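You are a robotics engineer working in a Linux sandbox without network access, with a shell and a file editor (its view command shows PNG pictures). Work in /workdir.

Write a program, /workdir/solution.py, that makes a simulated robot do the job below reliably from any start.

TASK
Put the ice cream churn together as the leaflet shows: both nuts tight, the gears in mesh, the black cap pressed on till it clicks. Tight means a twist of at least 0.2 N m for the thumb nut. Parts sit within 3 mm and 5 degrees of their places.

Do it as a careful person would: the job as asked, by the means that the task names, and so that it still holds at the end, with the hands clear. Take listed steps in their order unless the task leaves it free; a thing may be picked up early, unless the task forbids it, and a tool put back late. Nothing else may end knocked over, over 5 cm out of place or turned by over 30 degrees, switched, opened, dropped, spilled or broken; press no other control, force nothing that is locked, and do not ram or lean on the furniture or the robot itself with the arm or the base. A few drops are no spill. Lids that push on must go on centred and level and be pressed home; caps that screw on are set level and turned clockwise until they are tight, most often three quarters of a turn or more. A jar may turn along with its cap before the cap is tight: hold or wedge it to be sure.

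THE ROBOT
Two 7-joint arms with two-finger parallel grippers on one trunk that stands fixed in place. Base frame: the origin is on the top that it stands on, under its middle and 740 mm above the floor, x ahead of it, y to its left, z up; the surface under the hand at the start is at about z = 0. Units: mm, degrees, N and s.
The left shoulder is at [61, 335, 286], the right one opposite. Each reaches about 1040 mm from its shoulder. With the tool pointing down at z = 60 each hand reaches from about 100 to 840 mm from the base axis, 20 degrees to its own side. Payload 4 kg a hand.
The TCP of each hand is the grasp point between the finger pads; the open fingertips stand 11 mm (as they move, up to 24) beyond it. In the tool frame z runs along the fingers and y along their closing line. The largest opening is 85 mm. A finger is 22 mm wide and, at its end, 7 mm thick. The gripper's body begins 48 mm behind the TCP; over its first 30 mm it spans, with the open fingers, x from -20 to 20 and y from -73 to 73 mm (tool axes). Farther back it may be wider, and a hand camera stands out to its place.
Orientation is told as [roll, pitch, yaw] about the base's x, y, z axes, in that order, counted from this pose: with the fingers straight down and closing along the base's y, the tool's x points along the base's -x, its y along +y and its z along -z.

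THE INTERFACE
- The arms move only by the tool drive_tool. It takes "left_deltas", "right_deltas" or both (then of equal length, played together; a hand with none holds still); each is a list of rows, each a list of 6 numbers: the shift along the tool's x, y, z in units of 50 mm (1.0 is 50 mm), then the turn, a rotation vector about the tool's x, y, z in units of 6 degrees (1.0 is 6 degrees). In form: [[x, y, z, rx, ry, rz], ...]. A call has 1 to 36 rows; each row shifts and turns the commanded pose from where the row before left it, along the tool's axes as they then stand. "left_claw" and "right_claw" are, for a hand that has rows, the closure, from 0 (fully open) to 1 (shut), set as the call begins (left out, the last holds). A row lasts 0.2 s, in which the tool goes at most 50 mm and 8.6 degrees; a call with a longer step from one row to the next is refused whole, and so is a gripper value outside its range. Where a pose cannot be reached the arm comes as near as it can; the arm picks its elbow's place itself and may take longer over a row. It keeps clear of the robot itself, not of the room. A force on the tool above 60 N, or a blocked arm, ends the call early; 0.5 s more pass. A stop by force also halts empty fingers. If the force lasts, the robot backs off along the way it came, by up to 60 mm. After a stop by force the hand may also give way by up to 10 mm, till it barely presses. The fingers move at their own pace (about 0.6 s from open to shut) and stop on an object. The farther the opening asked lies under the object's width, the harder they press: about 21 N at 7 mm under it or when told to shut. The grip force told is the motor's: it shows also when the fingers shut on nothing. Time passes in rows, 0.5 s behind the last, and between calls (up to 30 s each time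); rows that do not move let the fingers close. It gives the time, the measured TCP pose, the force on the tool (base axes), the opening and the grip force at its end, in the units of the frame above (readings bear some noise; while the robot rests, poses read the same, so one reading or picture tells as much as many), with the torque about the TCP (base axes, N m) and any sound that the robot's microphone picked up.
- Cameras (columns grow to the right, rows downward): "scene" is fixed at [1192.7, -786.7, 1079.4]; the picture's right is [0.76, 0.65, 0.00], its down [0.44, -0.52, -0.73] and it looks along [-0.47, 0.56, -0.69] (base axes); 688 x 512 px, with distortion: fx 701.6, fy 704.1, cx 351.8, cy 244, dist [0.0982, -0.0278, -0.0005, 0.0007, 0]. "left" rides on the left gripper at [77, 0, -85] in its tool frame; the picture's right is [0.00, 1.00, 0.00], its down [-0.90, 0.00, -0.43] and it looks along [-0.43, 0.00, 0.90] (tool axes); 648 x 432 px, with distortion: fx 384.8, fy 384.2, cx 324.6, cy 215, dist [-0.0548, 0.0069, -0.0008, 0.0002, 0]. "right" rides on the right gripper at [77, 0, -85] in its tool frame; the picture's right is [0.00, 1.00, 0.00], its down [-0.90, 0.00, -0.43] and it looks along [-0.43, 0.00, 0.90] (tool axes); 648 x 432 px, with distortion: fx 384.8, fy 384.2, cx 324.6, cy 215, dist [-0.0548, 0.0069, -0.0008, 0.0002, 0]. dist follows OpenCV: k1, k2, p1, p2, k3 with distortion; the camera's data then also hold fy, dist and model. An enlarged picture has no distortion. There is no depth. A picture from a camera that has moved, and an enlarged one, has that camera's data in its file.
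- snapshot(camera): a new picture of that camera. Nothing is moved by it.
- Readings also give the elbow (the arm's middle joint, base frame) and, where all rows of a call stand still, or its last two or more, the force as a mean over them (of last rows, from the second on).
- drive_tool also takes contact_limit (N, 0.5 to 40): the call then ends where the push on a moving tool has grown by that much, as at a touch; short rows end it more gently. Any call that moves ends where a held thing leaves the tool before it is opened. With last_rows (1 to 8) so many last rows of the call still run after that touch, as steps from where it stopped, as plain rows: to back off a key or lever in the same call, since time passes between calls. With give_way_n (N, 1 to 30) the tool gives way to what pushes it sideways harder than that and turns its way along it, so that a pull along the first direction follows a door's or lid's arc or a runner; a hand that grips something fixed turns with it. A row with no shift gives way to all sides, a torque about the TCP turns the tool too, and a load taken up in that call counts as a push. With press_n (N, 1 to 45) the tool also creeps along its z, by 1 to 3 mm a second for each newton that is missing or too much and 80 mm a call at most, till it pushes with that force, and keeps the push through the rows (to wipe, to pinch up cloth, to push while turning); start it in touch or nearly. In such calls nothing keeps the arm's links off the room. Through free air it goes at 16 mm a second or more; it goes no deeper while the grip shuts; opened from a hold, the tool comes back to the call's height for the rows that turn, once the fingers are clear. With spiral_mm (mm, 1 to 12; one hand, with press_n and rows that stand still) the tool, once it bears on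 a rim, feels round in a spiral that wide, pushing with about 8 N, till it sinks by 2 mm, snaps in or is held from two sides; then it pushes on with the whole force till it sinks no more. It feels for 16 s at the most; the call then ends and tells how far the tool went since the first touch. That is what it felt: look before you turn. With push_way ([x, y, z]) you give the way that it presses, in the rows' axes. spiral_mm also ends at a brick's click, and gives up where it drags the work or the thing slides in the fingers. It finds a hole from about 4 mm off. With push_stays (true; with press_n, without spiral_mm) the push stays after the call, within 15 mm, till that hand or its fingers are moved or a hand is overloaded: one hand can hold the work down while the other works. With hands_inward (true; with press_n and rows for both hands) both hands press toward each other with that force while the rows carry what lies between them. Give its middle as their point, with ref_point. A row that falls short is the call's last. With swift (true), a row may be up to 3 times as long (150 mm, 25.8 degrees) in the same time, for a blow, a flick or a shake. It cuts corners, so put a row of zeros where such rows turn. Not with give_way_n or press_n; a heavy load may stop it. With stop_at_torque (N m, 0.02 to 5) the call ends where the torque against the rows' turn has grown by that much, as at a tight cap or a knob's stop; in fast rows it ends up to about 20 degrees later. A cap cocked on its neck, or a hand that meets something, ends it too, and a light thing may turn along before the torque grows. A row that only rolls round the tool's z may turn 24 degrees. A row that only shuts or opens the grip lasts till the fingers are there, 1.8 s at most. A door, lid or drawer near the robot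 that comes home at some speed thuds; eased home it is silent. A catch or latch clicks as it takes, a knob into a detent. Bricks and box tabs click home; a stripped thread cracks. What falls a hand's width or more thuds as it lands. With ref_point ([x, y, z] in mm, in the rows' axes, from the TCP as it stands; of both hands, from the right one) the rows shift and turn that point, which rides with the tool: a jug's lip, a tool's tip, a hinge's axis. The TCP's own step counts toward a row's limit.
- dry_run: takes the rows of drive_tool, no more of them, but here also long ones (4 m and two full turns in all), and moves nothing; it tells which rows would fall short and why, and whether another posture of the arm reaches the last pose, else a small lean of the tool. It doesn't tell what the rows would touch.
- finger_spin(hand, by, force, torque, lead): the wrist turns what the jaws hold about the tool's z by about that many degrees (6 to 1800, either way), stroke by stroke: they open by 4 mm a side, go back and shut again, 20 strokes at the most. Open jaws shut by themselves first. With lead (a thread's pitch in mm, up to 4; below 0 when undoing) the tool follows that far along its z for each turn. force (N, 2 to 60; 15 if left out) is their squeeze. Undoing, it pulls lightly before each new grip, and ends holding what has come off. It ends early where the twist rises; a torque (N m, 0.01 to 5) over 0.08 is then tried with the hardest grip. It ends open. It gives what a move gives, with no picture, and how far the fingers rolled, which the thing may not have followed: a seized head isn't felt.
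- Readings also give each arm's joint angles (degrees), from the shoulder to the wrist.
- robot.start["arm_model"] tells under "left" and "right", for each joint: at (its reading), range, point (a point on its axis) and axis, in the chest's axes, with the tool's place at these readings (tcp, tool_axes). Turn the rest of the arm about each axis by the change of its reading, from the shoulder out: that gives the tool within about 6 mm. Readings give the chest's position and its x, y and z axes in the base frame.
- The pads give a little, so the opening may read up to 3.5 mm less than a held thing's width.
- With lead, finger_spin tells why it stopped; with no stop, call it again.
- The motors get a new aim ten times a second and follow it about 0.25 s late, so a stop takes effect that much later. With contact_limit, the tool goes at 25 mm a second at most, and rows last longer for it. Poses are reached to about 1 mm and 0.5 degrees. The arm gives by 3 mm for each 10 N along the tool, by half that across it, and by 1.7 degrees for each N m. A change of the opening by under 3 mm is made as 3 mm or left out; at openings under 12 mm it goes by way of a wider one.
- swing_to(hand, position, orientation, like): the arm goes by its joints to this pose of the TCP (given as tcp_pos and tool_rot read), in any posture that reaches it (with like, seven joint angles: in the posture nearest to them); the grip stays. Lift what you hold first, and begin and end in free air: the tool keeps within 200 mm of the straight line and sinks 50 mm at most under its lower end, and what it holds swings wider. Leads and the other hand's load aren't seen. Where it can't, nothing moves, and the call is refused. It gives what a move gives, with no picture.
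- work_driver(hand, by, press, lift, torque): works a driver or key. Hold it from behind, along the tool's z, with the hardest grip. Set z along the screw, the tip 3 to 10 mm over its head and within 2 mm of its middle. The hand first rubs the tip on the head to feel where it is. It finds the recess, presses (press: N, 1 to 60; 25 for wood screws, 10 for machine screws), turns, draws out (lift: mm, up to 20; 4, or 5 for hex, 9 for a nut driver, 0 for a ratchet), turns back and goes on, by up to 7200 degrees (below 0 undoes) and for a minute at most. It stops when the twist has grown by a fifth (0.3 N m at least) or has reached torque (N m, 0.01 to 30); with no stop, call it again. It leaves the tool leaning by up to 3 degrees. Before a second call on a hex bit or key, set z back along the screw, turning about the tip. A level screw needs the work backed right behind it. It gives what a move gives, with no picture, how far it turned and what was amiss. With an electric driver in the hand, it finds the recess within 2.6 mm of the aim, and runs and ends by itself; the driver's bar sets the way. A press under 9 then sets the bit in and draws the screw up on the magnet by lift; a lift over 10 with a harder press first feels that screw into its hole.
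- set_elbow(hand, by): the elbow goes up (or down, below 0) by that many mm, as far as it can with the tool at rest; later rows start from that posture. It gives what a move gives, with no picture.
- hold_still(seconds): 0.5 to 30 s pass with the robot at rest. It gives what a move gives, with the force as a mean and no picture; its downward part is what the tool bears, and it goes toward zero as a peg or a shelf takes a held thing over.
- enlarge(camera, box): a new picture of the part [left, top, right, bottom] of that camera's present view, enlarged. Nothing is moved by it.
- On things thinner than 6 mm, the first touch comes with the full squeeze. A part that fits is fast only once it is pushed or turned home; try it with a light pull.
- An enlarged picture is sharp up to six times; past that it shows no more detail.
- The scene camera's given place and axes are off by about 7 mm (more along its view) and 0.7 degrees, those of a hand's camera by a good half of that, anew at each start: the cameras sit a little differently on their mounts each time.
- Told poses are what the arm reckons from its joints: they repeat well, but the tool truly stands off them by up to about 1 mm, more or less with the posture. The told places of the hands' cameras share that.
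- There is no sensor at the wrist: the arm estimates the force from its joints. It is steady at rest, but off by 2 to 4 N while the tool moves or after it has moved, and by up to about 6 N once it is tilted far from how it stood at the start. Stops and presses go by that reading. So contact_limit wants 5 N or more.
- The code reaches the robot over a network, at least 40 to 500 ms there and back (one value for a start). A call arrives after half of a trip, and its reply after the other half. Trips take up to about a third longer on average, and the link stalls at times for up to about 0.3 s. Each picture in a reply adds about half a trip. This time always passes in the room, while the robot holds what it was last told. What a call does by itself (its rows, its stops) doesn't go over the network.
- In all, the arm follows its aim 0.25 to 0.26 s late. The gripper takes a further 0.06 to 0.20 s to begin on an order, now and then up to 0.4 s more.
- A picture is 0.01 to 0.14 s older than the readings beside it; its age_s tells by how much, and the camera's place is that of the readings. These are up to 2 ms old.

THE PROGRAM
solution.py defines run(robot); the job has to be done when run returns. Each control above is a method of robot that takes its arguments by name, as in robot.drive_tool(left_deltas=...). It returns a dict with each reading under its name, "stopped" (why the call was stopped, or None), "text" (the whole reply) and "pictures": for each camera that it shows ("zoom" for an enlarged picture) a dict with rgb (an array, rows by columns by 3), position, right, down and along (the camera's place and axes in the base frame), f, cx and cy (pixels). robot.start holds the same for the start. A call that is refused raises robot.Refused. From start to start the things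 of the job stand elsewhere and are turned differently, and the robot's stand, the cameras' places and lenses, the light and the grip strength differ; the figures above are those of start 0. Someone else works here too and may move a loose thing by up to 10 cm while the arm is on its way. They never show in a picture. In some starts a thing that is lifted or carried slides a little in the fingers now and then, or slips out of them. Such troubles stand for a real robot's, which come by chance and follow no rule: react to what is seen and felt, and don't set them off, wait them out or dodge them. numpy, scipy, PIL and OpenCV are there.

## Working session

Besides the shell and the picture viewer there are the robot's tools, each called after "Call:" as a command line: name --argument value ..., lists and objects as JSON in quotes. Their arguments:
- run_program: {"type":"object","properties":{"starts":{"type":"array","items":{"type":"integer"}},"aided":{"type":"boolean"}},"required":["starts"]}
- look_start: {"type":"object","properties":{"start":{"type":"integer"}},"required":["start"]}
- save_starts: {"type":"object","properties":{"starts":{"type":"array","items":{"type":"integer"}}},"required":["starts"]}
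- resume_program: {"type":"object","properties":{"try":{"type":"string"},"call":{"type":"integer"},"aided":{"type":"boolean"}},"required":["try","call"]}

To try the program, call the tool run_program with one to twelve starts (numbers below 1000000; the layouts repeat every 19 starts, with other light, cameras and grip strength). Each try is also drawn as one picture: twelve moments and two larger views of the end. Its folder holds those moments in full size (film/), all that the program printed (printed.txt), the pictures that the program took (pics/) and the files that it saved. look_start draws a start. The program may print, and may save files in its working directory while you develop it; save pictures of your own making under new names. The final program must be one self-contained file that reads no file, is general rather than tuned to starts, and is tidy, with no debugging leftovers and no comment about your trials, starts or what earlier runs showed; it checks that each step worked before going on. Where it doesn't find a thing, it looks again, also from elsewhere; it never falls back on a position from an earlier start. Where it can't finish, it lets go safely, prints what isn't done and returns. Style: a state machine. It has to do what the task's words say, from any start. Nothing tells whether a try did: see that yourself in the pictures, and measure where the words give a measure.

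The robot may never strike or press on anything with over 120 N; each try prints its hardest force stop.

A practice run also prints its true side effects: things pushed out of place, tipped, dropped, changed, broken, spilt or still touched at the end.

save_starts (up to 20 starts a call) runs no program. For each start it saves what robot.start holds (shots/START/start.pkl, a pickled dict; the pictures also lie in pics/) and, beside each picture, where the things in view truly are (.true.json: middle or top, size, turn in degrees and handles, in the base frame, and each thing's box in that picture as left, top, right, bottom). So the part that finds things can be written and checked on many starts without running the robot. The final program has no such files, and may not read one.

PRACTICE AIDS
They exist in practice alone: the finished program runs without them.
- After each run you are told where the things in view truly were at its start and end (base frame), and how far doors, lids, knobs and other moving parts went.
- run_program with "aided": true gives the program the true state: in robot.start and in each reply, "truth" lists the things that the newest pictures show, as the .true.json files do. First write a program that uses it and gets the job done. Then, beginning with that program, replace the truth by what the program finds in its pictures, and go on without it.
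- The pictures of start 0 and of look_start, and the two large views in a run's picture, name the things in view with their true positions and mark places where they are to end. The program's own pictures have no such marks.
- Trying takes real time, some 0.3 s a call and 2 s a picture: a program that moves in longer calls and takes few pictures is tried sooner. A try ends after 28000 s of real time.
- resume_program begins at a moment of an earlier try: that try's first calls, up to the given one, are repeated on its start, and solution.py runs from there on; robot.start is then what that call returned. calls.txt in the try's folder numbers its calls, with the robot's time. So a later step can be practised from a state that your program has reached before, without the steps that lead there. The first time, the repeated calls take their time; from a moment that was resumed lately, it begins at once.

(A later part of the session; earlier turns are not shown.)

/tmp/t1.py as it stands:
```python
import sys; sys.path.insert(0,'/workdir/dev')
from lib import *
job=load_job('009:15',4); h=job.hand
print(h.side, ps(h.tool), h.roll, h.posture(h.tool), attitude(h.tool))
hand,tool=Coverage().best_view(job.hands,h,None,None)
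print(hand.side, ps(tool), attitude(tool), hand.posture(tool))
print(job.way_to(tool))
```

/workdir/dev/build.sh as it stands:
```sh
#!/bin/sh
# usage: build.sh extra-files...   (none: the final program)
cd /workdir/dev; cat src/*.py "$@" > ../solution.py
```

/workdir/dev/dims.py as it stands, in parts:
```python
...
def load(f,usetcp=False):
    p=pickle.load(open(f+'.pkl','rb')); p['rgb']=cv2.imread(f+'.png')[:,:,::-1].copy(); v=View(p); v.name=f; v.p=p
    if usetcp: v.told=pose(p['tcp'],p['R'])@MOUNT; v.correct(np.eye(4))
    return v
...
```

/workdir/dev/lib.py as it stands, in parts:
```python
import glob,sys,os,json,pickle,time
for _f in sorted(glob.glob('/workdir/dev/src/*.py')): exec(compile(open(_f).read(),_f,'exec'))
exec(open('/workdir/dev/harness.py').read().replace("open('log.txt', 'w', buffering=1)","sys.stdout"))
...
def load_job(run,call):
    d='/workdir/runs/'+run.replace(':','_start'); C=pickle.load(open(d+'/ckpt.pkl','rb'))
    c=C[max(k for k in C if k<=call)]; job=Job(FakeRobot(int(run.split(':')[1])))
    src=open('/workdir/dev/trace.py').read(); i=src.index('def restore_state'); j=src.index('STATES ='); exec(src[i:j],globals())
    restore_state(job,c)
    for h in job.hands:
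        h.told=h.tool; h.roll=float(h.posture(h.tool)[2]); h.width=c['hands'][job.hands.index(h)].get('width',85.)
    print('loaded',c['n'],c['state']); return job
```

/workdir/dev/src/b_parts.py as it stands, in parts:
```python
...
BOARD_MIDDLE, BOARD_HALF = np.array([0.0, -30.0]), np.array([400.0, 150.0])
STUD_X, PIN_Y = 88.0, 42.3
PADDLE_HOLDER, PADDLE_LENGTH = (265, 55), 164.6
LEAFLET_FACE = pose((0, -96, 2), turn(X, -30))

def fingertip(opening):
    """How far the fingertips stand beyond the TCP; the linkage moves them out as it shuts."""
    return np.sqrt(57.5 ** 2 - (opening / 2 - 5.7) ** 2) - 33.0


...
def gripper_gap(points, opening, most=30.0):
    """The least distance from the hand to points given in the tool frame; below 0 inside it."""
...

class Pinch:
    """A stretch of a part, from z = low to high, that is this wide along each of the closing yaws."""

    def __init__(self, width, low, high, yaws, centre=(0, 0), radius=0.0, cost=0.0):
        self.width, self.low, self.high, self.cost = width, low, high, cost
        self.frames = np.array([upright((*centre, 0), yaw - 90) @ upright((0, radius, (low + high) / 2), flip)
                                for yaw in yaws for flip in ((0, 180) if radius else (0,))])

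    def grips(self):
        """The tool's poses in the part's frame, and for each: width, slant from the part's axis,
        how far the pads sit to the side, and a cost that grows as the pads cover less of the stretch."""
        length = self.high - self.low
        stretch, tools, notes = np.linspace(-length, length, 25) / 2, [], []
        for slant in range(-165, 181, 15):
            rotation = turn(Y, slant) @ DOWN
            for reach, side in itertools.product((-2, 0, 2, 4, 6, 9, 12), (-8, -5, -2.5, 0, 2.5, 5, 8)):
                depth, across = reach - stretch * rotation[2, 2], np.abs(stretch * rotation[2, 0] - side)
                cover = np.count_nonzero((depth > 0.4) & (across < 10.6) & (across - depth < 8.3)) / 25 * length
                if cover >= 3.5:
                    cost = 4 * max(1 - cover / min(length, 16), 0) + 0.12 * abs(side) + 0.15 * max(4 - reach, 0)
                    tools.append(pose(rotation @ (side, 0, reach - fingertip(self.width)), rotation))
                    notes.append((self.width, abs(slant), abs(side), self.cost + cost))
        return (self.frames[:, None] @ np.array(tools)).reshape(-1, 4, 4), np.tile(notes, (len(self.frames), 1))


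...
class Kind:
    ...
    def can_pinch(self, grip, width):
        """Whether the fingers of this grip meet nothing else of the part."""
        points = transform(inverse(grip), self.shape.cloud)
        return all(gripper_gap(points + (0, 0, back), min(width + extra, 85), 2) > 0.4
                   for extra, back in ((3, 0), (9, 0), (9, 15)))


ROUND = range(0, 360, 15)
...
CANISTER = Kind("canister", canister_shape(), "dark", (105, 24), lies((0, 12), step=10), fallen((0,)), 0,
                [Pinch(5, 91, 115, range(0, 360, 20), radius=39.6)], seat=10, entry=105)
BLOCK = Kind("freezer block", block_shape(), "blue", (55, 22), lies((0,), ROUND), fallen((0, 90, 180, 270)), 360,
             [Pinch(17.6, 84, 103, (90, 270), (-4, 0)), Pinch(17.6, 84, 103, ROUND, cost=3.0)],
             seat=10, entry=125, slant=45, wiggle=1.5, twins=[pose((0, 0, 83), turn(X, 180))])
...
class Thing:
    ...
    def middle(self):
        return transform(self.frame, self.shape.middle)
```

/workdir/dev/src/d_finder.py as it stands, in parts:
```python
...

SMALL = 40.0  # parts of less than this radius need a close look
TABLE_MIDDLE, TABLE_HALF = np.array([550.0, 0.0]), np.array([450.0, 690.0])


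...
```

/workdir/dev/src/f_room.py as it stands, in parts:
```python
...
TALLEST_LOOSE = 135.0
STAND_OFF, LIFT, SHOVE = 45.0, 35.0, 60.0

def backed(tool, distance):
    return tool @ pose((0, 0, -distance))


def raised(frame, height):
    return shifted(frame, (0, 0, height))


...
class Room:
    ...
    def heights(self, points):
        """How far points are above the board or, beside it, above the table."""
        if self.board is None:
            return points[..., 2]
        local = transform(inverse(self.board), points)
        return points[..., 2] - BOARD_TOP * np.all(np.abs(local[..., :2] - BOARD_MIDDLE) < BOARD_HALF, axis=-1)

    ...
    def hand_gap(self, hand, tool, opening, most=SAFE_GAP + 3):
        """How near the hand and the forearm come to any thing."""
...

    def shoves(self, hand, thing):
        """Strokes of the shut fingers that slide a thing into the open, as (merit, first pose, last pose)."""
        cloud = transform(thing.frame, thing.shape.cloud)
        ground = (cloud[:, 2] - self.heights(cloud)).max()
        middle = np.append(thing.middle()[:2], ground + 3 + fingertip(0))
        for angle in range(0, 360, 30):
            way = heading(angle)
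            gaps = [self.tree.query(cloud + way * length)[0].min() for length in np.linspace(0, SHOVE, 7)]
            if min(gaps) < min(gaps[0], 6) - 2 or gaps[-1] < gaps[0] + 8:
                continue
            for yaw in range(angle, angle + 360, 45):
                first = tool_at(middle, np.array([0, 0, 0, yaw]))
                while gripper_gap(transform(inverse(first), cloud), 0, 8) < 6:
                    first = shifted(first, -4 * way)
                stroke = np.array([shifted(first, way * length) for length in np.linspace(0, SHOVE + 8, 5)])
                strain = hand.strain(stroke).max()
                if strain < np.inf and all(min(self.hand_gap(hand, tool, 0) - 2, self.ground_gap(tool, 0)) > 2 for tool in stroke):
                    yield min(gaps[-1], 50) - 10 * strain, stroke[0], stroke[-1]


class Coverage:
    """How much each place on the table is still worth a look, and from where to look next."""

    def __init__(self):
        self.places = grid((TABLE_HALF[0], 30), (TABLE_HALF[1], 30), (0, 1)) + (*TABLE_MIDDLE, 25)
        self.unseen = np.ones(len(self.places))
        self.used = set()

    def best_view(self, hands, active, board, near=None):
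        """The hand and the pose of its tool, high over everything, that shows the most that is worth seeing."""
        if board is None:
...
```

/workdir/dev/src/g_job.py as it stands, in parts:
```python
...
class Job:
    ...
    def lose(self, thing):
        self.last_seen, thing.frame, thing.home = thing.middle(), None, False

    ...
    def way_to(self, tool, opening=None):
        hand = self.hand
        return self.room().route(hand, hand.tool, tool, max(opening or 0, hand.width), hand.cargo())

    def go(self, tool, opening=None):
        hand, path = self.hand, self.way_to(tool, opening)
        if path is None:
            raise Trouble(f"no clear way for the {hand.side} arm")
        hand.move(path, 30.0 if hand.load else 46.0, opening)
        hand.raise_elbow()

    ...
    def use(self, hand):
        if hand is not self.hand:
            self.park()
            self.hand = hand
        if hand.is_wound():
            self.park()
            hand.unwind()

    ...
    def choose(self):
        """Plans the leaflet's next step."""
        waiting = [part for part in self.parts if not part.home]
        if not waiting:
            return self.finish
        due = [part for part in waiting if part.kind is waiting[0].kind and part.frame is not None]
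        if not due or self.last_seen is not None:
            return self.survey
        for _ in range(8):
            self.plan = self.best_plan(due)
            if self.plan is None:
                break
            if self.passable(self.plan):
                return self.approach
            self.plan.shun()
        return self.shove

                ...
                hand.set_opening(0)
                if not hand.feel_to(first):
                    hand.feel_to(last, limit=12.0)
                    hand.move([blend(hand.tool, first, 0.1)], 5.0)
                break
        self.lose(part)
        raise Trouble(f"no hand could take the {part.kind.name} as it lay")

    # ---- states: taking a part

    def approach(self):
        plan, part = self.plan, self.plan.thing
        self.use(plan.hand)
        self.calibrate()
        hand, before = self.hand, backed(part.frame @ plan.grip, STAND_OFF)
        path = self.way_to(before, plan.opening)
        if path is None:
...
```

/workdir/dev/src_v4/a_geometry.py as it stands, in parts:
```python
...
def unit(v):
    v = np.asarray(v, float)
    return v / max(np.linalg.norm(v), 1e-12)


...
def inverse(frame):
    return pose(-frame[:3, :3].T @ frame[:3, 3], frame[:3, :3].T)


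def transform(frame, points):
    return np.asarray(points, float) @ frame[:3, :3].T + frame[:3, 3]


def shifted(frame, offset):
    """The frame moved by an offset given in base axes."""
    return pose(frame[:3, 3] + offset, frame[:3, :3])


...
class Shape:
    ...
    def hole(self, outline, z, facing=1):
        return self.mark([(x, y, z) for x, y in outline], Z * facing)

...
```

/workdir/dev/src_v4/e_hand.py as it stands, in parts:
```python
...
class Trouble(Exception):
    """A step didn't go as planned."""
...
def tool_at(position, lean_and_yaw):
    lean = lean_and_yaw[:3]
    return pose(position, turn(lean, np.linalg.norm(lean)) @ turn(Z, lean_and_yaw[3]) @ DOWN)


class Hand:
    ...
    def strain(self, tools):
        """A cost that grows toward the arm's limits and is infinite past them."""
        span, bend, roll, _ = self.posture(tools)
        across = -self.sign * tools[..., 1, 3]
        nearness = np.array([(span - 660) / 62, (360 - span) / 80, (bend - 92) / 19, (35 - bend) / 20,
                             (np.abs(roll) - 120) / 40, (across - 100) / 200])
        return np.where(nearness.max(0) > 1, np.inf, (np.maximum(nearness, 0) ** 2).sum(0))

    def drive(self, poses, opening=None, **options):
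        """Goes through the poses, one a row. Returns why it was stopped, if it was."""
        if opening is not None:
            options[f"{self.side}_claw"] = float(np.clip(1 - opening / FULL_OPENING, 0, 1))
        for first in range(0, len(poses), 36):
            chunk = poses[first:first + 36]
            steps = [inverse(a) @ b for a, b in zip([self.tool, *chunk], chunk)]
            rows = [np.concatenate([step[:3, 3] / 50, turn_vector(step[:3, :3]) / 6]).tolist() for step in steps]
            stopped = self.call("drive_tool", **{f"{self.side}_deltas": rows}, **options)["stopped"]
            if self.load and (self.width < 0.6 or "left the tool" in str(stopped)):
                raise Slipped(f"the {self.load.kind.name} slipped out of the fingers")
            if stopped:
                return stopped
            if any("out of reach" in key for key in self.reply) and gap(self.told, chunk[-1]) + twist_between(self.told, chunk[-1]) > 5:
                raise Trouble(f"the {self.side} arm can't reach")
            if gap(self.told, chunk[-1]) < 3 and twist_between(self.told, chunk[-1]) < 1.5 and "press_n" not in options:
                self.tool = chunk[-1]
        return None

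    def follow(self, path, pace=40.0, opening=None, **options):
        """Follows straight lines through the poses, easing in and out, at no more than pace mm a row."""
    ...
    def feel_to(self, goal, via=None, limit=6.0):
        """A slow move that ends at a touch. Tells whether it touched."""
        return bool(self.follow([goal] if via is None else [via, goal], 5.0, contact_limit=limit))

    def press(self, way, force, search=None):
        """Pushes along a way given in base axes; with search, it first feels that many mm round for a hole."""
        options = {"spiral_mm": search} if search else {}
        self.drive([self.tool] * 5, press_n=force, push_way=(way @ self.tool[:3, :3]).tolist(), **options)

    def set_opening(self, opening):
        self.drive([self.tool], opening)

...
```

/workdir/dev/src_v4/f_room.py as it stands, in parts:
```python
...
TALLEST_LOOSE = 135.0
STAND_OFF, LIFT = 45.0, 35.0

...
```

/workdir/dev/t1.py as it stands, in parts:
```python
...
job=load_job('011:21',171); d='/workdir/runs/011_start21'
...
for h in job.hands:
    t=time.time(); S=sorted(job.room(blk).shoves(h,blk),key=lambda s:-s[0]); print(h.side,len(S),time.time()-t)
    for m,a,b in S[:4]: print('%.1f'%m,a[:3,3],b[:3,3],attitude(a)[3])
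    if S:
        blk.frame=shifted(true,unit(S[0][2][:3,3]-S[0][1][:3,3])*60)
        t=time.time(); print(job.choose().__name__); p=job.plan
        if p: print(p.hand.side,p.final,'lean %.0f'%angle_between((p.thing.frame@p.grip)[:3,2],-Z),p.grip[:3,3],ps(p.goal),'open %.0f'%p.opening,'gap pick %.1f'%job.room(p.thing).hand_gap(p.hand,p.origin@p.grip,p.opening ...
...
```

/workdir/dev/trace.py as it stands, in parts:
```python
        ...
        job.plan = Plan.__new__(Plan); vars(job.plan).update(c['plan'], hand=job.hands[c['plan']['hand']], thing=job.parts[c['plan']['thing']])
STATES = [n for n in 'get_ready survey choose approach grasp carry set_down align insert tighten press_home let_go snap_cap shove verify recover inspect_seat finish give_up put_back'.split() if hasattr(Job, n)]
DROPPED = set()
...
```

```bash
cd /workdir/dev; python3 - <<'EOF'
def sub(path, a, b, n=1):
    s=open(path).read(); assert s.count(a)==n, (path,a,s.count(a)); open(path,'w').write(s.replace(a,b))
F='src/f_room.py'; G='src/g_job.py'
s=open(F).read(); i=s.index('    def shoves('); j=s.index('\n\nclass Coverage')
s=s[:i]+'''    def drags(self, hand, thing):
        """Strokes by which the shut fingertips, set on a thing, draw it into the open: (merit, first pose, last pose)."""
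        cloud = transform(thing.frame, thing.shape.cloud)
        for way in map(heading, range(0, 360, 30)):
            gaps = [self.tree.query(cloud + way * length)[0].min() for length in np.linspace(0, DRAG, 7)]
            if min(gaps) < min(gaps[0], 6) - 2 or gaps[-1] < gaps[0] + 8:
                continue
            for ahead, lean, yaw in itertools.product((0, 0.3), (0, 20), range(0, 360, 45)):
                spot = thing.middle() + way * ahead * thing.shape.radius
                spot[2] = cloud[np.linalg.norm((cloud - spot)[:, :2], axis=1) < 9, 2].max(initial=0)
                first = backed(tool_at(spot, np.append(np.cross(Z, way) * lean, yaw)), fingertip(0))
                stroke = np.array([shifted(first, way * length) for length in np.linspace(0, DRAG, 4)])
                merit = min(gaps[-1], 50) - 10 * hand.strain(stroke).max() - 20 * ahead - lean / 4
                if merit > -np.inf and self.heights(spot) > 3 and all(self.hand_gap(hand, tool, 0) > 6 for tool in stroke):
                    yield merit, stroke[0], stroke[-1]
'''+s[j:]
s=s.replace("STAND_OFF, LIFT, SHOVE = 45.0, 35.0, 60.0","STAND_OFF, LIFT, DRAG = 45.0, 35.0, 60.0")
open(F,'w').write(s)
s=open(G).read(); i=s.index('        return self.shove'); j=s.index('    # ---- states: taking a part')
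s=s[:i]+'''        return self.drag

    def drag(self):
        """Draws a part that no hand can take a little way into the open, to find it anew there."""
        part = next(part for part in self.parts if not part.home and part.frame is not None)
        room = self.room(part)
        strokes = [(*stroke, hand) for hand in self.hands for stroke in room.drags(hand, part)]
        for _, first, last, hand in sorted(strokes, key=lambda stroke: -stroke[0])[:6]:
            self.use(hand)
            if self.way_to(raised(first, STAND_OFF)):
                self.go(raised(first, STAND_OFF))
                hand.set_opening(0)
                if hand.feel_to(raised(first, -12), via=raised(first, 15)):
                    hand.follow([shifted(hand.tool, last[:3, 3] - first[:3, 3])], 4.0, **hand.pushing(-Z, 10.0))
                break
        self.lose(part)
        raise Trouble(f"no hand could take the {part.kind.name} as it lay")

'''+s[j:]
open(G,'w').write(s)
sub('src/e_hand.py','''    def press(self, way, force, search=None):
        """Pushes along a way given in base axes; with search, it first feels that many mm round for a hole."""
        options = {"spiral_mm": search} if search else {}
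        self.drive([self.tool] * 5, press_n=force, push_way=(way @ self.tool[:3, :3]).tolist(), **options)
''','''    def pushing(self, way, force):
        """The options of a move that pushes along a way given in base axes."""
        return {"press_n": force, "push_way": (way @ self.tool[:3, :3]).tolist()}

    def press(self, way, force, search=None):
        """Pushes at one place; with search, it first feels that many mm round for a hole."""
        self.drive([self.tool] * 5, **self.pushing(way, force), **({"spiral_mm": search} if search else {}))
''')
sub('trace.py','snap_cap shove','snap_cap drag')
sub('t1.py','.shoves(','.drags(')
EOF
OMP_NUM_THREADS=1 python3 t1.py | tail -14; sed -n 158,163p ../runs/011_start21/calls.txt; python3 -c "
import pickle; C=pickle.load(open('/workdir/runs/011_start21/ckpt.pkl','rb')); print([(k,c['state']) for k,c in C.items() if 95<k<175])"
```

```text
left 5 2.419414520263672
15.9 [ 508.64 -109.91   62.15] [ 508.64 -169.91   62.15] 45.0
15.9 [ 508.64 -109.91   62.15] [ 508.64 -169.91   62.15] 90.0
15.9 [ 508.64 -109.91   62.15] [ 508.64 -169.91   62.15] 180.0
15.1 [ 508.64 -109.91   62.15] [ 508.64 -169.91   62.15] 0.0
approach
right False lean 15 [-25.01   0.    93.05] (590.6 -256.7 24.3 yaw -137.1 tilt 90.4) open 40 gap pick 25.0 17.674386024475098
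right 33 2.520490884780884
43.0 [512.79 -95.46  59.99] [ 542.79 -147.42   59.99] 90.0
43.0 [512.79 -95.46  59.99] [ 542.79 -147.42   59.99] 135.0
43.0 [512.79 -95.46  59.99] [ 542.79 -147.42   59.99] -135.00000000000003
41.6 [512.79 -95.46  59.99] [ 542.79 -147.42   59.99] 44.99999999999999
approach
right False lean 15 [-17.29   0.    95.12] (590.6 -256.7 24.3 yaw -137.1 tilt 90.4) open 40 gap pick 15.8 19.566644191741943
158 399.4 s snapshot
159 401.8 s drive_tool
160 401.9 s enlarge
161 404.5 s drive_tool
162 412.7 s drive_tool
163 414.7 s drive_tool
[(97, 'grasp'), (100, 'recover'), (101, 'survey'), (111, 'approach'), (115, 'grasp'), (118, 'carry'), (120, 'align'), (126, 'insert'), (129, 'let_go'), (131, 'verify'), (132, 'approach'), (136, 'grasp'), (139, 'carry'), (141, 'align'), (147, 'insert'), (153, 'let_go'), (155, 'verify'), (156, 'approach'), (160, 'recover'), (161, 'survey'), (171, 'approach')]
```

```bash
cd /workdir/dev; echo '{"max_setbacks":8,"max_time":2400,"resume":"/workdir/runs/011_start21","call":161,"stop_after":5}' > dev.json; ./build.sh harness.py trace.py
```

```text
(no output)
```

Call:
resume_program --try "011_start21" --call 161

```text
start 21: the program ran to its end; ended at 1057 s after 176 calls; force stops 0; side effects: none; picture: runs/012_start21/film.png
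truly, at the start (base frame, mm): steel canister middle [480.0, -292.0, 69.0], turned -15.0 degrees; freezer block middle [655.0, -105.0, 64.0], turned -90.0 degrees; freezer block middle [676.0, -214.0, 64.0], turned -106.0 degrees; freezer block middle [515.0, -115.0, 64.0], turned 90.0 degrees; freezer block middle [515.0, -183.0, 64.0], turned -90.0 degrees; churn paddle middle [495.0, 310.0, 94.0], turned 90.0 degrees; white canister lid middle [705.0, -322.0, 25.0], turned -86.0 degrees; red bridge middle [580.0, 221.0, 36.0], turned 0.0 degrees; small gear middle [760.0, 206.0, 12.0], turned -125.0 degrees; crank gear middle [727.0, 428.0, 31.0], turned 165.0 degrees; thumb nut middle [672.0, 61.0, 19.0], turned 136.0 degrees; thumb nut middle [722.0, 352.0, 19.0], turned -98.0 degrees; pin cap middle [550.0, 278.0, 20.0], turned 100.0 degrees; ice cream churn leaflet middle [301.0, -61.0, 133.0], turned 86.0 degrees; churn pail middle [550.0, 45.0, 95.0], turned 90.0 degrees; ice cream churn board middle [580.0, 45.0, 17.0], turned 90.0 degrees
truly, at the end (base frame, mm): steel canister middle [551.0, 45.0, 79.0], turned 15.0 degrees; freezer block middle [511.0, 85.0, 74.0], turned 135.0 degrees; freezer block middle [511.0, 7.0, 74.0], turned -135.0 degrees; freezer block middle [590.0, 84.0, 74.0], turned 45.0 degrees; freezer block middle [591.0, 5.0, 74.0], turned -45.0 degrees; churn paddle middle [495.0, 310.0, 94.0], turned 90.0 degrees; white canister lid middle [705.0, -322.0, 25.0], turned -86.0 degrees; red bridge middle [580.0, 221.0, 36.0], turned 0.0 degrees; small gear middle [760.0, 206.0, 12.0], turned -125.0 degrees; crank gear middle [727.0, 428.0, 31.0], turned 165.0 degrees; thumb nut middle [672.0, 61.0, 19.0], turned 136.0 degrees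; thumb nut middle [722.0, 352.0, 19.0], turned -98.0 degrees; pin cap middle [550.0, 278.0, 20.0], turned 99.0 degrees; churn pail middle [550.0, 45.0, 95.0], turned 90.0 degrees; ice cream churn leaflet middle [301.0, -61.0, 133.0], turned 86.0 degrees; ice cream churn board middle [580.0, 45.0, 17.0], turned 90.0 degrees
drag: no hand could take the freezer block as it lay
grasp: the fingers met something on the way to the freezer block
carry: the freezer block slipped out of the fingers
grasp: the freezer block slipped out of the fingers
carry: the freezer block slipped out of the fingers
drag: no hand could take the freezer block as it lay
grasp: the fingers met something on the way to the freezer block
Not done: paddle, lid, bridge, thumb nut, thumb nut, small gear, crank gear, black cap
```

```bash
cd /workdir/dev; python3 lv.py 012:21 0 999 | grep -v "pail match 0.[01]" | cut -c1-260
```

```text
161 404s RESUMED survey
161 404s STATE survey block
174 496s {n15 contact_limit: 6.0} [514.2 -95.1 64.4] [10.1 -17.2 88.3] [0.1 0.0 3.5] 0.0 TOUCH 
175 500s {n18 press_n: 10.0 } [545.3 -145.0 63.8] [10.0 -17.4 88.3] [-4.4 2.2 10.3] 0.0 
175 500s TROUBLE drag no hand could take the block as it lay
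176 502s STATE survey
185 552s STATE approach plan right block REST from (517.1 -187.3 25.4 yaw 135.6 tilt 89.7) lean 15 grip [-25.01 0. 93.05] goal (590.0 -257.1 23.8 yaw -164.4 tilt 89.7)
189 589s TRACK 011 block match 0.43 len 202 (516.7 -189.3 24.8 yaw 149.1 tilt 89.9) d=[-0.37 -1.98 -0.52] r=[-0.3 -0.06 -0.05]
190 592s {n13 contact_limit: 6.0} [554.8 -110.0 69.3] [0.5 -15.2 65.3] [0.0 1.0 1.2] 39.6 TOUCH 
190 592s TROUBLE grasp the fingers met something on the way to the block
191 594s STATE survey block
201 640s STATE approach plan right block REST from (516.8 -186.5 24.7 yaw 155.0 tilt 90.0) lean 15 grip [-25.01 0. 93.05] goal (589.6 -257.4 23.8 yaw -145.0 tilt 90.0)
205 661s TRACK 017 block match 0.56 len 225 (518.0 -186.8 24.6 yaw 156.0 tilt 90.0) d=[1.21 -0.23 -0.09] r=[0.01 0.13 0.2]
206 664s {n13 contact_limit: 6.0} [559.8 -102.5 50.3] [-3.1 14.7 -115.2] [1.2 -0.5 1.1] 39.6 
209 667s HELD 018 block match 0.55 len 75 tool axes d=[-6.24 0.04 23.18] r=[-0.08 12.86 -0.13] hold [-102.59 0.04 23.26]
210 670s {n14} [553.8 -119.9 121.6] [-0.5 11.7 -100.8] [0.6 3.2 0.7] 0.0 stopped in row 5 (right hand): the held thing left the tool 
210 670s TROUBLE carry the block slipped out of the fingers
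211 672s STATE survey block
219 699s STATE approach plan right block REST from (527.8 -170.4 25.3 yaw 135.5 tilt 89.6) lean 15 grip [-25.01 0. 93.05] goal (590.2 -256.9 23.8 yaw -164.5 tilt 89.6)
223 718s TRACK 024 block match 0.48 len 165 (529.4 -170.6 25.0 yaw 127.2 tilt 89.3) d=[1.65 -0.1 -0.31] r=[0.43 0.12 0.66]
224 721s {n12 contact_limit: 6.0} [567.8 -85.0 51.7] [-1.2 15.8 -114.2] [-1.3 -0.3 1.0] 25.7 
226 724s {n6} [568.3 -85.2 87.2] [-1.2 15.8 -114.1] [-1.6 0.4 -2.7] 0.0 stopped in row 6 (right hand): the held thing left the tool 
226 724s TROUBLE grasp the block slipped out of the fingers
227 726s STATE survey block
235 752s STATE approach plan right block REST from (528.8 -167.1 25.3 yaw -16.0 tilt 89.5) lean 24 grip [-19.41 -11.21 98.5] goal (608.6 -232.9 24.1 yaw 74.0 tilt 89.5)
239 778s TRACK 030 block match 0.48 len 169 (531.8 -167.2 24.8 yaw -14.7 tilt 89.4) d=[3.02 -0.14 -0.52] r=[-0.15 -0.55 1.25]
240 782s {n13 contact_limit: 6.0} [575.2 -77.2 46.1] [-24.0 0.6 -110.2] [0.6 -2.2 4.2] 25.7 
243 785s HELD 031 block match 0.25 len 32 tool axes d=[1.54 13.41 0.96] r=[0.13 1.47 -7.95] hold [-96.96 13.41 23.38]
244 788s {n25} [575.2 -78.1 174.9] [-23.5 0.5 -109.8] [-0.6 -2.3 2.4] 0.0 stopped in row 5 (right hand): the held thing left the tool 
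244 788s TROUBLE carry the block slipped out of the fingers
245 790s STATE survey block
256 855s {n15 contact_limit: 6.0} [543.2 -105.3 64.6] [10.4 -16.9 88.0] [-0.4 -0.2 1.2] 0.0 TOUCH 
257 859s {n19 press_n: 10.0 } [573.4 -152.1 63.8] [10.1 -17.3 88.2] [-1.9 4.6 10.9] 0.0 
257 859s TROUBLE drag no hand could take the block as it lay
258 861s STATE survey
267 892s STATE approach plan right block REST from (530.6 -185.8 23.3 yaw -39.1 tilt 90.0) lean 15 grip [-25.01 0. 93.05] goal (578.8 -263.2 23.9 yaw 20.9 tilt 90.0)
270 902s TRACK 042 block match 0.55 len 196 (530.7 -186.2 23.7 yaw -42.9 tilt 90.3) d=[0.12 -0.39 0.37] r=[-0.09 0.26 -0.06]
271 905s {n12 contact_limit: 6.0} [584.7 -115.1 69.3] [3.8 14.9 -128.1] [1.1 2.1 -0.3] 39.6 TOUCH 
271 905s TROUBLE grasp the fingers met something on the way to the block
272 907s STATE survey block
281 934s STATE approach plan right block REST from (532.1 -185.6 23.0 yaw -39.1 tilt 90.1) lean 15 grip [-25.01 0. 93.05] goal (579.4 -262.9 23.9 yaw 20.9 tilt 90.1)
284 949s TRACK 047 block match 0.69 len 329 (532.6 -184.7 22.6 yaw -38.4 tilt 90.0) d=[0.52 0.91 -0.39] r=[-0.8 -1.1 -0.07]
285 953s {n13 contact_limit: 6.0} [589.2 -110.2 48.0] [-5.7 -14.9 53.2] [0.7 0.1 0.3] 39.6 
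288 956s HELD 048 block match 0.63 len 270 tool axes d=[4.63 0.72 16.33] r=[-1.55 -10.77 0.66] hold [100.98 0.72 16.41]
290 961s HELD 049 block match 0.63 len 274 tool axes d=[-0.28 -0.12 0.69] r=[0.28 -0.12 0.06] hold [100.7 0.6 17.11]
291 964s {n11 contact_limit: 6.0} [542.1 -172.4 47.4] [-5.4 -3.8 112.7] [0.3 0.5 3.8] 18.2 
297 972s STATE approach plan right block REST from (580.4 -263.4 20.5 yaw 37.7 tilt 89.3) lean 34 grip [-20.42 5.47 105.71] goal (616.8 -169.6 11.0 yaw 120.0 tilt 0.0)
300 989s TRACK 051 block match 0.51 len 213 (581.8 -267.0 21.7 yaw 16.6 tilt 90.3) d=[1.41 -3.64 1.21] r=[-0.79 -0.51 -0.43]
301 992s {n13 contact_limit: 6.0} [537.6 -171.2 42.3] [20.2 -29.0 -77.9] [-1.1 2.0 1.6] 39.6 
304 995s HELD 052 block match 0.59 len 143 tool axes d=[1.21 -0.29 2.21] r=[-0.45 2.98 0.34] hold [-79.76 -0.29 73.38]
307 1002s HELD 053 block match 0.56 len 135 tool axes d=[1.52 -0.48 1.41] r=[0.03 1.34 0.38] hold [-78.24 -0.77 74.79]
308 1006s {n11 contact_limit: 6.0} [623.0 -186.8 119.5] [0.6 55.7 -74.1] [0.1 -2.7 3.8] 17.5 TOUCH 
314 1016s STATE approach plan right block final from (617.8 -170.2 11.9 yaw 118.8 tilt 0.3) lean 15 grip [-6.35 0. 111.94] goal (592.8 89.3 20.5 yaw 45.0 tilt 0.0)
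317 1022s TRACK 055 block match 0.63 len 278 (617.6 -170.2 11.8 yaw 119.1 tilt 0.0) d=[-0.15 -0.07 -0.12] r=[-0.28 0.06 0.28]
318 1025s {n12 contact_limit: 6.0} [621.8 -176.0 124.4] [-0.1 14.9 -60.8] [0.6 -1.4 3.7] 39.6 
321 1028s HELD 056 block match 0.63 len 258 tool axes d=[0.62 -0.37 0.58] r=[0.27 0.07 -0.06] hold [-22.21 -0.37 110.35]
328 1040s HELD 057 block match 0.59 len 240 tool axes d=[0.27 0.2 0.41] r=[-0.28 0.61 0.22] hold [-21.94 -0.18 110.75]
328 1040s TRACK 058 pail match 0.62 len 2202 (548.9 45.6 10.3 yaw 90.2 tilt 0.1) d=[-0.1 0.15 -0.14] r=[0.11 -0.01 0.14]
330 1049s {n28 contact_limit: 6.0} [590.3 85.2 134.8] [0.3 14.2 -134.6] [-0.1 0.2 0.3] 18.2 TOUCH 
333 1052s TRACK 059 block match 0.39 len 129 (592.9 89.7 22.1 yaw 45.1 tilt 0.2) d=[0.29 0.15 1.74] r=[-0.19 0.01 -0.07]
337 1057s TRACK 062 block match 0.39 len 307 (592.3 88.5 20.4 yaw 45.8 tilt 0.2) d=[-0.35 -1.12 0.11] r=[0.07 0.18 0.59]
337 1057s END
```

```bash
cd /workdir/dev; python3 - <<'EOF'
def sub(path, a, b, n=1):
    s=open(path).read(); assert s.count(a)==n, (path,a,s.count(a)); open(path,'w').write(s.replace(a,b))
B='src/b_parts.py'; F='src/f_room.py'; G='src/g_job.py'
sub(B,'''    """A stretch of a part, from z = low to high, that is this wide along each of the closing yaws."""

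    def __init__(self, width, low, high, yaws, centre=(0, 0), radius=0.0, cost=0.0):
        self.width, self.low, self.high, self.cost = width, low, high, cost''','''    """A stretch of a part, from z = low to high, that is this wide along each of the closing yaws.
    The pads have to cover at least so much of it."""

    def __init__(self, width, low, high, yaws, centre=(0, 0), radius=0.0, cost=0.0, cover=3.5):
        self.width, self.low, self.high, self.cost, self.cover = width, low, high, cost, cover''')
sub(B,"if cover >= 3.5:","if cover >= self.cover:")
sub(B,"[Pinch(17.6, 84, 103, (90, 270), (-4, 0)), Pinch(17.6, 84, 103, ROUND, cost=3.0)]","[Pinch(17.6, 84, 103, (90, 270), (-4, 0), cover=12), Pinch(17.6, 84, 103, ROUND, cost=3.0, cover=12)]")
sub(B,"range(0, 360, 20), radius=39.6)]","range(0, 360, 20), radius=39.6, cover=12)]")
sub(B,'''        points = transform(inverse(grip), self.shape.cloud)
        return all(gripper_gap(points + (0, 0, back), min(width + extra, 85), 2) > 0.4
                   for extra, back in ((3, 0), (9, 0), (9, 15)))''','''        points, margin = transform(inverse(grip), self.shape.cloud), 0.4 if self.shape.radius < SMALL else 2.0
        return all(gripper_gap(points + (0, 0, back), min(width + extra, 85), 3) > least
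                   for extra, back, least in ((3, 0, 0.4), (9, 0, margin), (9, 15, margin)))''')
sub('src/d_finder.py',"SMALL = 40.0  # parts of less than this radius need a close look\n","")
sub(B,"PADDLE_HOLDER, PADDLE_LENGTH = (265, 55), 164.6\n" if False else "class Pinch:","class Pinch:")
EOF
grep -n "PADDLE_HOLDER, PADDLE_LENGTH" src/*.py; python3 - <<'EOF'
import glob
def sub(path, a, b, n=1):
    s=open(path).read(); assert s.count(a)==n, (path,a,s.count(a)); open(path,'w').write(s.replace(a,b))
import os; os.chdir('/workdir/dev')
P=[f for f in glob.glob('src/*.py') if "PADDLE_HOLDER, PADDLE_LENGTH = " in open(f).read()][0]
sub(P,"STUD_X, PIN_Y = 88.0, 42.3\n","SMALL = 40.0  # parts of less than this radius need a close look\nSTUD_X, PIN_Y = 88.0, 42.3\n")
F='src/f_room.py'
s=open(F).read(); i=s.index('    def drags('); j=s.index('\n\nclass Coverage')
s=s[:i]+'''    def drags(self, hand, thing):
        """Strokes by which the shut fingertips, set on a thing, draw it into the open: (merit, first pose, last pose)."""
        cloud = transform(thing.frame, thing.shape.cloud)
        hand_place = thing.middle() + thing.frame[:3, 2] * (thing.shape.radius + 70) + 90 * Z
        for way, length in itertools.product(map(heading, range(0, 360, 30)), (60, 110)):
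            gaps = [self.tree.query(cloud + way * part)[0].min() for part in range(0, length + 1, 10)]
            if min(gaps) < min(gaps[0], 6) - 2 or self.tree.query(cloud + way * length)[0].min() < 6:
                continue
            room = min(gaps[-1], 30) + min(self.tree.query(hand_place + way * length)[0], 120) / 2
            for ahead, lean, yaw in itertools.product((0, 0.3), (0, 20), range(0, 360, 45)):
                spot = thing.middle() + way * ahead * thing.shape.radius
                spot[2] = cloud[np.linalg.norm((cloud - spot)[:, :2], axis=1) < 9, 2].max(initial=0)
                first = backed(tool_at(spot, np.append(np.cross(Z, way) * lean, yaw)), fingertip(0))
                stroke = np.array([shifted(first, way * part) for part in np.linspace(0, length, 5)])
                merit = room - 10 * hand.strain(stroke).max() - 20 * ahead - lean / 4
                if merit > -np.inf and self.heights(spot) > 3 and all(self.hand_gap(hand, tool, 0) > 6 for tool in stroke):
                    yield merit, stroke[0], stroke[-1]
'''.replace("or self.tree.query(cloud + way * length)[0].min() < 6","or gaps[-1] < 6").replace("way * part","way * step").replace("for part in","for step in")+s[j:]
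s=s.replace("STAND_OFF, LIFT, DRAG = 45.0, 35.0, 60.0","STAND_OFF, LIFT = 45.0, 35.0")
open(F,'w').write(s)
sub('t1.py',"shifted(true,unit(S[0][2][:3,3]-S[0][1][:3,3])*60)","shifted(true,S[0][2][:3,3]-S[0][1][:3,3])")
sub('t1.py',"print(job.choose().__name__)","job.plan=None; print(job.choose().__name__)")
EOF
export OMP_NUM_THREADS=1; python3 t1.py | tail -14 & python3 c3.py freezer 011:22 011:30 > /tmp/c3a; python3 c3.py canister 011:19 011:20 011:22 011:30 011:31 011:33 >> /tmp/c3a; wait; cat /tmp/c3a; for k in paddle lid "red" ; do python3 c3.py $k 011:19 011:34 011:33; done
```

```text
src/b_parts.py:11:PADDLE_HOLDER, PADDLE_LENGTH = (265, 55), 164.6
left 28 3.9337549209594727
21.9 [ 508.64 -109.91   62.15] [ 508.64 -169.91   62.15] 45.0
21.9 [ 508.64 -109.91   62.15] [ 508.64 -169.91   62.15] 90.0
21.9 [ 508.64 -109.91   62.15] [ 508.64 -169.91   62.15] 180.0
21.0 [ 508.64 -109.91   62.15] [ 508.64 -169.91   62.15] 0.0
approach
right False lean 15 [-25.79   0.    95.94] (590.6 -256.7 24.3 yaw -137.1 tilt 90.4) open 40 gap pick 24.4 5.570002317428589
right 80 4.505439043045044
43.4 [512.79 -95.46  59.99] [ 567.79 -190.73   59.99] 90.0
43.4 [512.79 -95.46  59.99] [ 567.79 -190.73   59.99] 135.0
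43.4 [512.79 -95.46  59.99] [ 567.79 -190.73   59.99] -135.00000000000003
42.0 [512.79 -95.46  59.99] [ 567.79 -190.73   59.99] 44.99999999999999
approach
right False lean 4 [-16.42   0.    98.5 ] (590.6 -256.7 24.3 yaw -137.1 tilt 90.4) open 40 gap pick 25.0 4.322527885437012
011:22 72 right True lean 1 [ -4.     0.   113.92] open 40 gap pick 25.0 gap goal 2.6 4.0s
011:22 96 right True lean 0 [ -4.     0.   113.92] open 40 gap pick 25.0 gap goal 2.6 2.1s
011:22 120 right True lean 0 [ -4.     0.   113.92] open 40 gap pick 25.0 gap goal 2.6 1.1s
011:22 140 right True lean 0 [ -4.83  -1.29 111.92] open 40 gap pick 25.0 gap goal 2.2 1.7s
011:30 83 right True lean 0 [ -4.     0.   113.92] open 40 gap pick 25.0 gap goal 2.6 2.9s
011:30 107 right True lean 0 [ -4.     0.   113.92] open 40 gap pick 25.0 gap goal 2.6 2.0s
011:30 127 right True lean 1 [ -4.     0.   113.92] open 40 gap pick 25.0 gap goal 2.6 1.2s
011:30 151 right True lean 0 [ -4.     0.   113.92] open 40 gap pick 25.0 gap goal 2.6 0.7s
011:19 43 right True lean 13 [-39.6    0.   115.41] open 27 gap pick 25.0 gap goal 15.2 0.6s
011:20 46 right True lean 14 [-39.6    0.   115.41] open 27 gap pick 25.0 gap goal 15.2 0.5s
011:20 58 right True lean 15 [-39.6    0.   121.41] open 27 gap pick 25.0 gap goal 15.3 0.5s
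011:22 43 right True lean 0 [ 37.21  13.54 121.41] open 27 gap pick 25.0 gap goal 22.2 0.5s
011:30 61 right True lean 1 [-37.21 -13.54 121.41] open 27 gap pick 25.0 gap goal 22.2 0.5s
011:31 45 right True lean 1 [-37.21 -13.54 121.41] open 27 gap pick 25.0 gap goal 22.2 0.5s
011:33 43 right True lean 0 [-30.34 -25.45 115.41] open 27 gap pick 25.0 gap goal 17.6 0.5s
011:19 153 left True lean 0 [  0.     0.   170.43] open 28 gap pick 25.0 gap goal 25.0 0.6s
011:34 169 left True lean 1 [  0.     0.   167.43] open 28 gap pick 25.0 gap goal 25.0 0.6s
011:33 160 right True lean 0 [  0.     0.   170.43] open 28 gap pick 25.0 gap goal 25.0 0.8s
011:19 175 right True lean 1 [ 0.    0.   37.03] open 48 gap pick 25.0 gap goal 11.7 2.0s
011:34 190 right True lean 10 [ 5.01  1.34 38.35] open 48 gap pick 14.5 gap goal 11.2 1.9s
011:33 181 right True lean 16 [-5.19  0.   38.35] open 48 gap pick 22.7 gap goal 11.8 1.2s
```

```bash
cd /workdir/dev; python3 - <<'EOF'
def sub(path, a, b, n=1):
    s=open(path).read(); assert s.count(a)==n, (path,a,s.count(a)); open(path,'w').write(s.replace(a,b))
B='src/b_parts.py'
sub(B,"The pads have to cover at least so much of it.","The pads have to cover so much of it, and the tool may lean so far from the part's axis.")
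sub(B,'''cost=0.0, cover=3.5):
        self.width, self.low, self.high, self.cost, self.cover = width, low, high, cost, cover''','''cost=0.0, cover=3.5, slant=180):
        self.width, self.low, self.high, self.cost, self.cover, self.slant = width, low, high, cost, cover, slant''')
sub(B,"for slant in range(-165, 181, 15):","for slant in range(max(-self.slant, -165), self.slant + 1, 15):")
sub(B,"(-4, 0), cover=12)","(-4, 0), cover=12, slant=30)")
EOF
grep -h "plan .* canister" ../runs/011_start{19,20,22,30,31,33}/log.txt | cut -c1-200;  grep -h "plan .* lid" ../runs/011_start{19,34,33}/log.txt | cut -c1-200; export OMP_NUM_THREADS=1; python3 t1.py | tail -14
```

```text
[43 175s r546 c85] STATE approach plan right canister final from (447.0 -362.6 6.7 yaw -5.7 tilt 13.2) lean 13 grip [-39.6    0.   121.41] goal (498.1 46.2 20.9 yaw 59.9 tilt 0.0)
[46 160s r523 c83] STATE approach plan right canister final from (542.2 -360.3 10.2 yaw 2.6 tilt 14.5) lean 14 grip [-39.6    0.   118.41] goal (552.4 45.5 21.2 yaw 60.3 tilt 0.0)
[58 185s r574 c88] STATE approach plan right canister final from (536.9 -357.3 9.5 yaw 4.6 tilt 14.9) lean 15 grip [-37.21  13.54 115.41] goal (552.4 45.5 21.2 yaw 75.3 tilt 0.0)
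[43 149s r462 c80] STATE approach plan right canister final from (481.1 -438.3 10.4 yaw -1.3 tilt 0.2) lean 0 grip [ 37.21  13.54 115.41] goal (500.3 -54.7 21.0 yaw 30.1 tilt 0.0)
[61 190s r594 c100] STATE approach plan right canister final from (510.4 -422.6 10.7 yaw -0.7 tilt 0.7) lean 1 grip [-37.21 -13.54 121.41] goal (499.8 -55.8 21.1 yaw 29.8 tilt 0.0)
[45 163s r532 c84] STATE approach plan right canister final from (517.1 -333.2 9.8 yaw -3.4 tilt 1.0) lean 1 grip [-30.34 -25.45 115.41] goal (550.1 45.2 21.1 yaw 15.0 tilt 0.0)
[43 148s r514 c87] STATE approach plan right canister final from (687.7 -216.9 9.8 yaw 0.6 tilt 0.3) lean 0 grip [-30.34 -25.45 121.41] goal (464.0 33.2 21.0 yaw 30.2 tilt 0.0)
[175 516s r1339 c134] STATE approach plan right lid final from (556.6 -293.4 9.8 yaw -0.1 tilt 0.6) lean 1 grip [ 0.    0.   37.03] goal (498.4 47.3 128.3 yaw 30.0 tilt 0.0)
[190 483s r1369 c156] STATE approach plan right lid final from (352.6 -362.6 9.1 yaw 0.4 tilt 10.9) lean 10 grip [ 2.18  0.58 37.07] goal (528.6 33.6 129.0 yaw 105.0 tilt 0.0)
[181 413s r1174 c140] STATE approach plan right lid final from (780.8 -160.8 10.7 yaw 0.2 tilt 1.2) lean 16 grip [-5.19  0.   38.35] goal (461.2 30.7 128.9 yaw 30.0 tilt 0.0)
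left 28 3.884546995162964
21.9 [ 508.64 -109.91   62.15] [ 508.64 -169.91   62.15] 45.0
21.9 [ 508.64 -109.91   62.15] [ 508.64 -169.91   62.15] 90.0
21.9 [ 508.64 -109.91   62.15] [ 508.64 -169.91   62.15] 180.0
21.0 [ 508.64 -109.91   62.15] [ 508.64 -169.91   62.15] 0.0
approach
right False lean 18 [-19.72  -5.28  98.5 ] (590.6 -256.7 24.3 yaw -137.1 tilt 90.4) open 40 gap pick 6.3 3.4710628986358643
right 80 4.6521971225738525
43.4 [512.79 -95.46  59.99] [ 567.79 -190.73   59.99] 90.0
43.4 [512.79 -95.46  59.99] [ 567.79 -190.73   59.99] 135.0
43.4 [512.79 -95.46  59.99] [ 567.79 -190.73   59.99] -135.00000000000003
42.0 [512.79 -95.46  59.99] [ 567.79 -190.73   59.99] 44.99999999999999
approach
right False lean 4 [-15.42   0.    98.5 ] (590.6 -256.7 24.3 yaw -137.1 tilt 90.4) open 40 gap pick 25.0 2.539090633392334
```

```bash
cd /workdir/dev; echo '{"max_setbacks":8,"max_time":3600,"go_on":true,"seed":1,"drop":{"canister":[100,15,0.5],"freezer block":[80,25,0.3],"paddle":[140,15,0.6],"lid":[140,20,0.6],"bridge":[140,20,0.6],"thumb nut":[140,10,0.25],"small gear":[140,10,0.3],"crank gear":[140,20,0.6],"black cap":[140,10,0.6]}}' > dev.json; ./build.sh harness.py trace.py; python3 -m py_compile ../solution.py
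```

```text
(no output)
```

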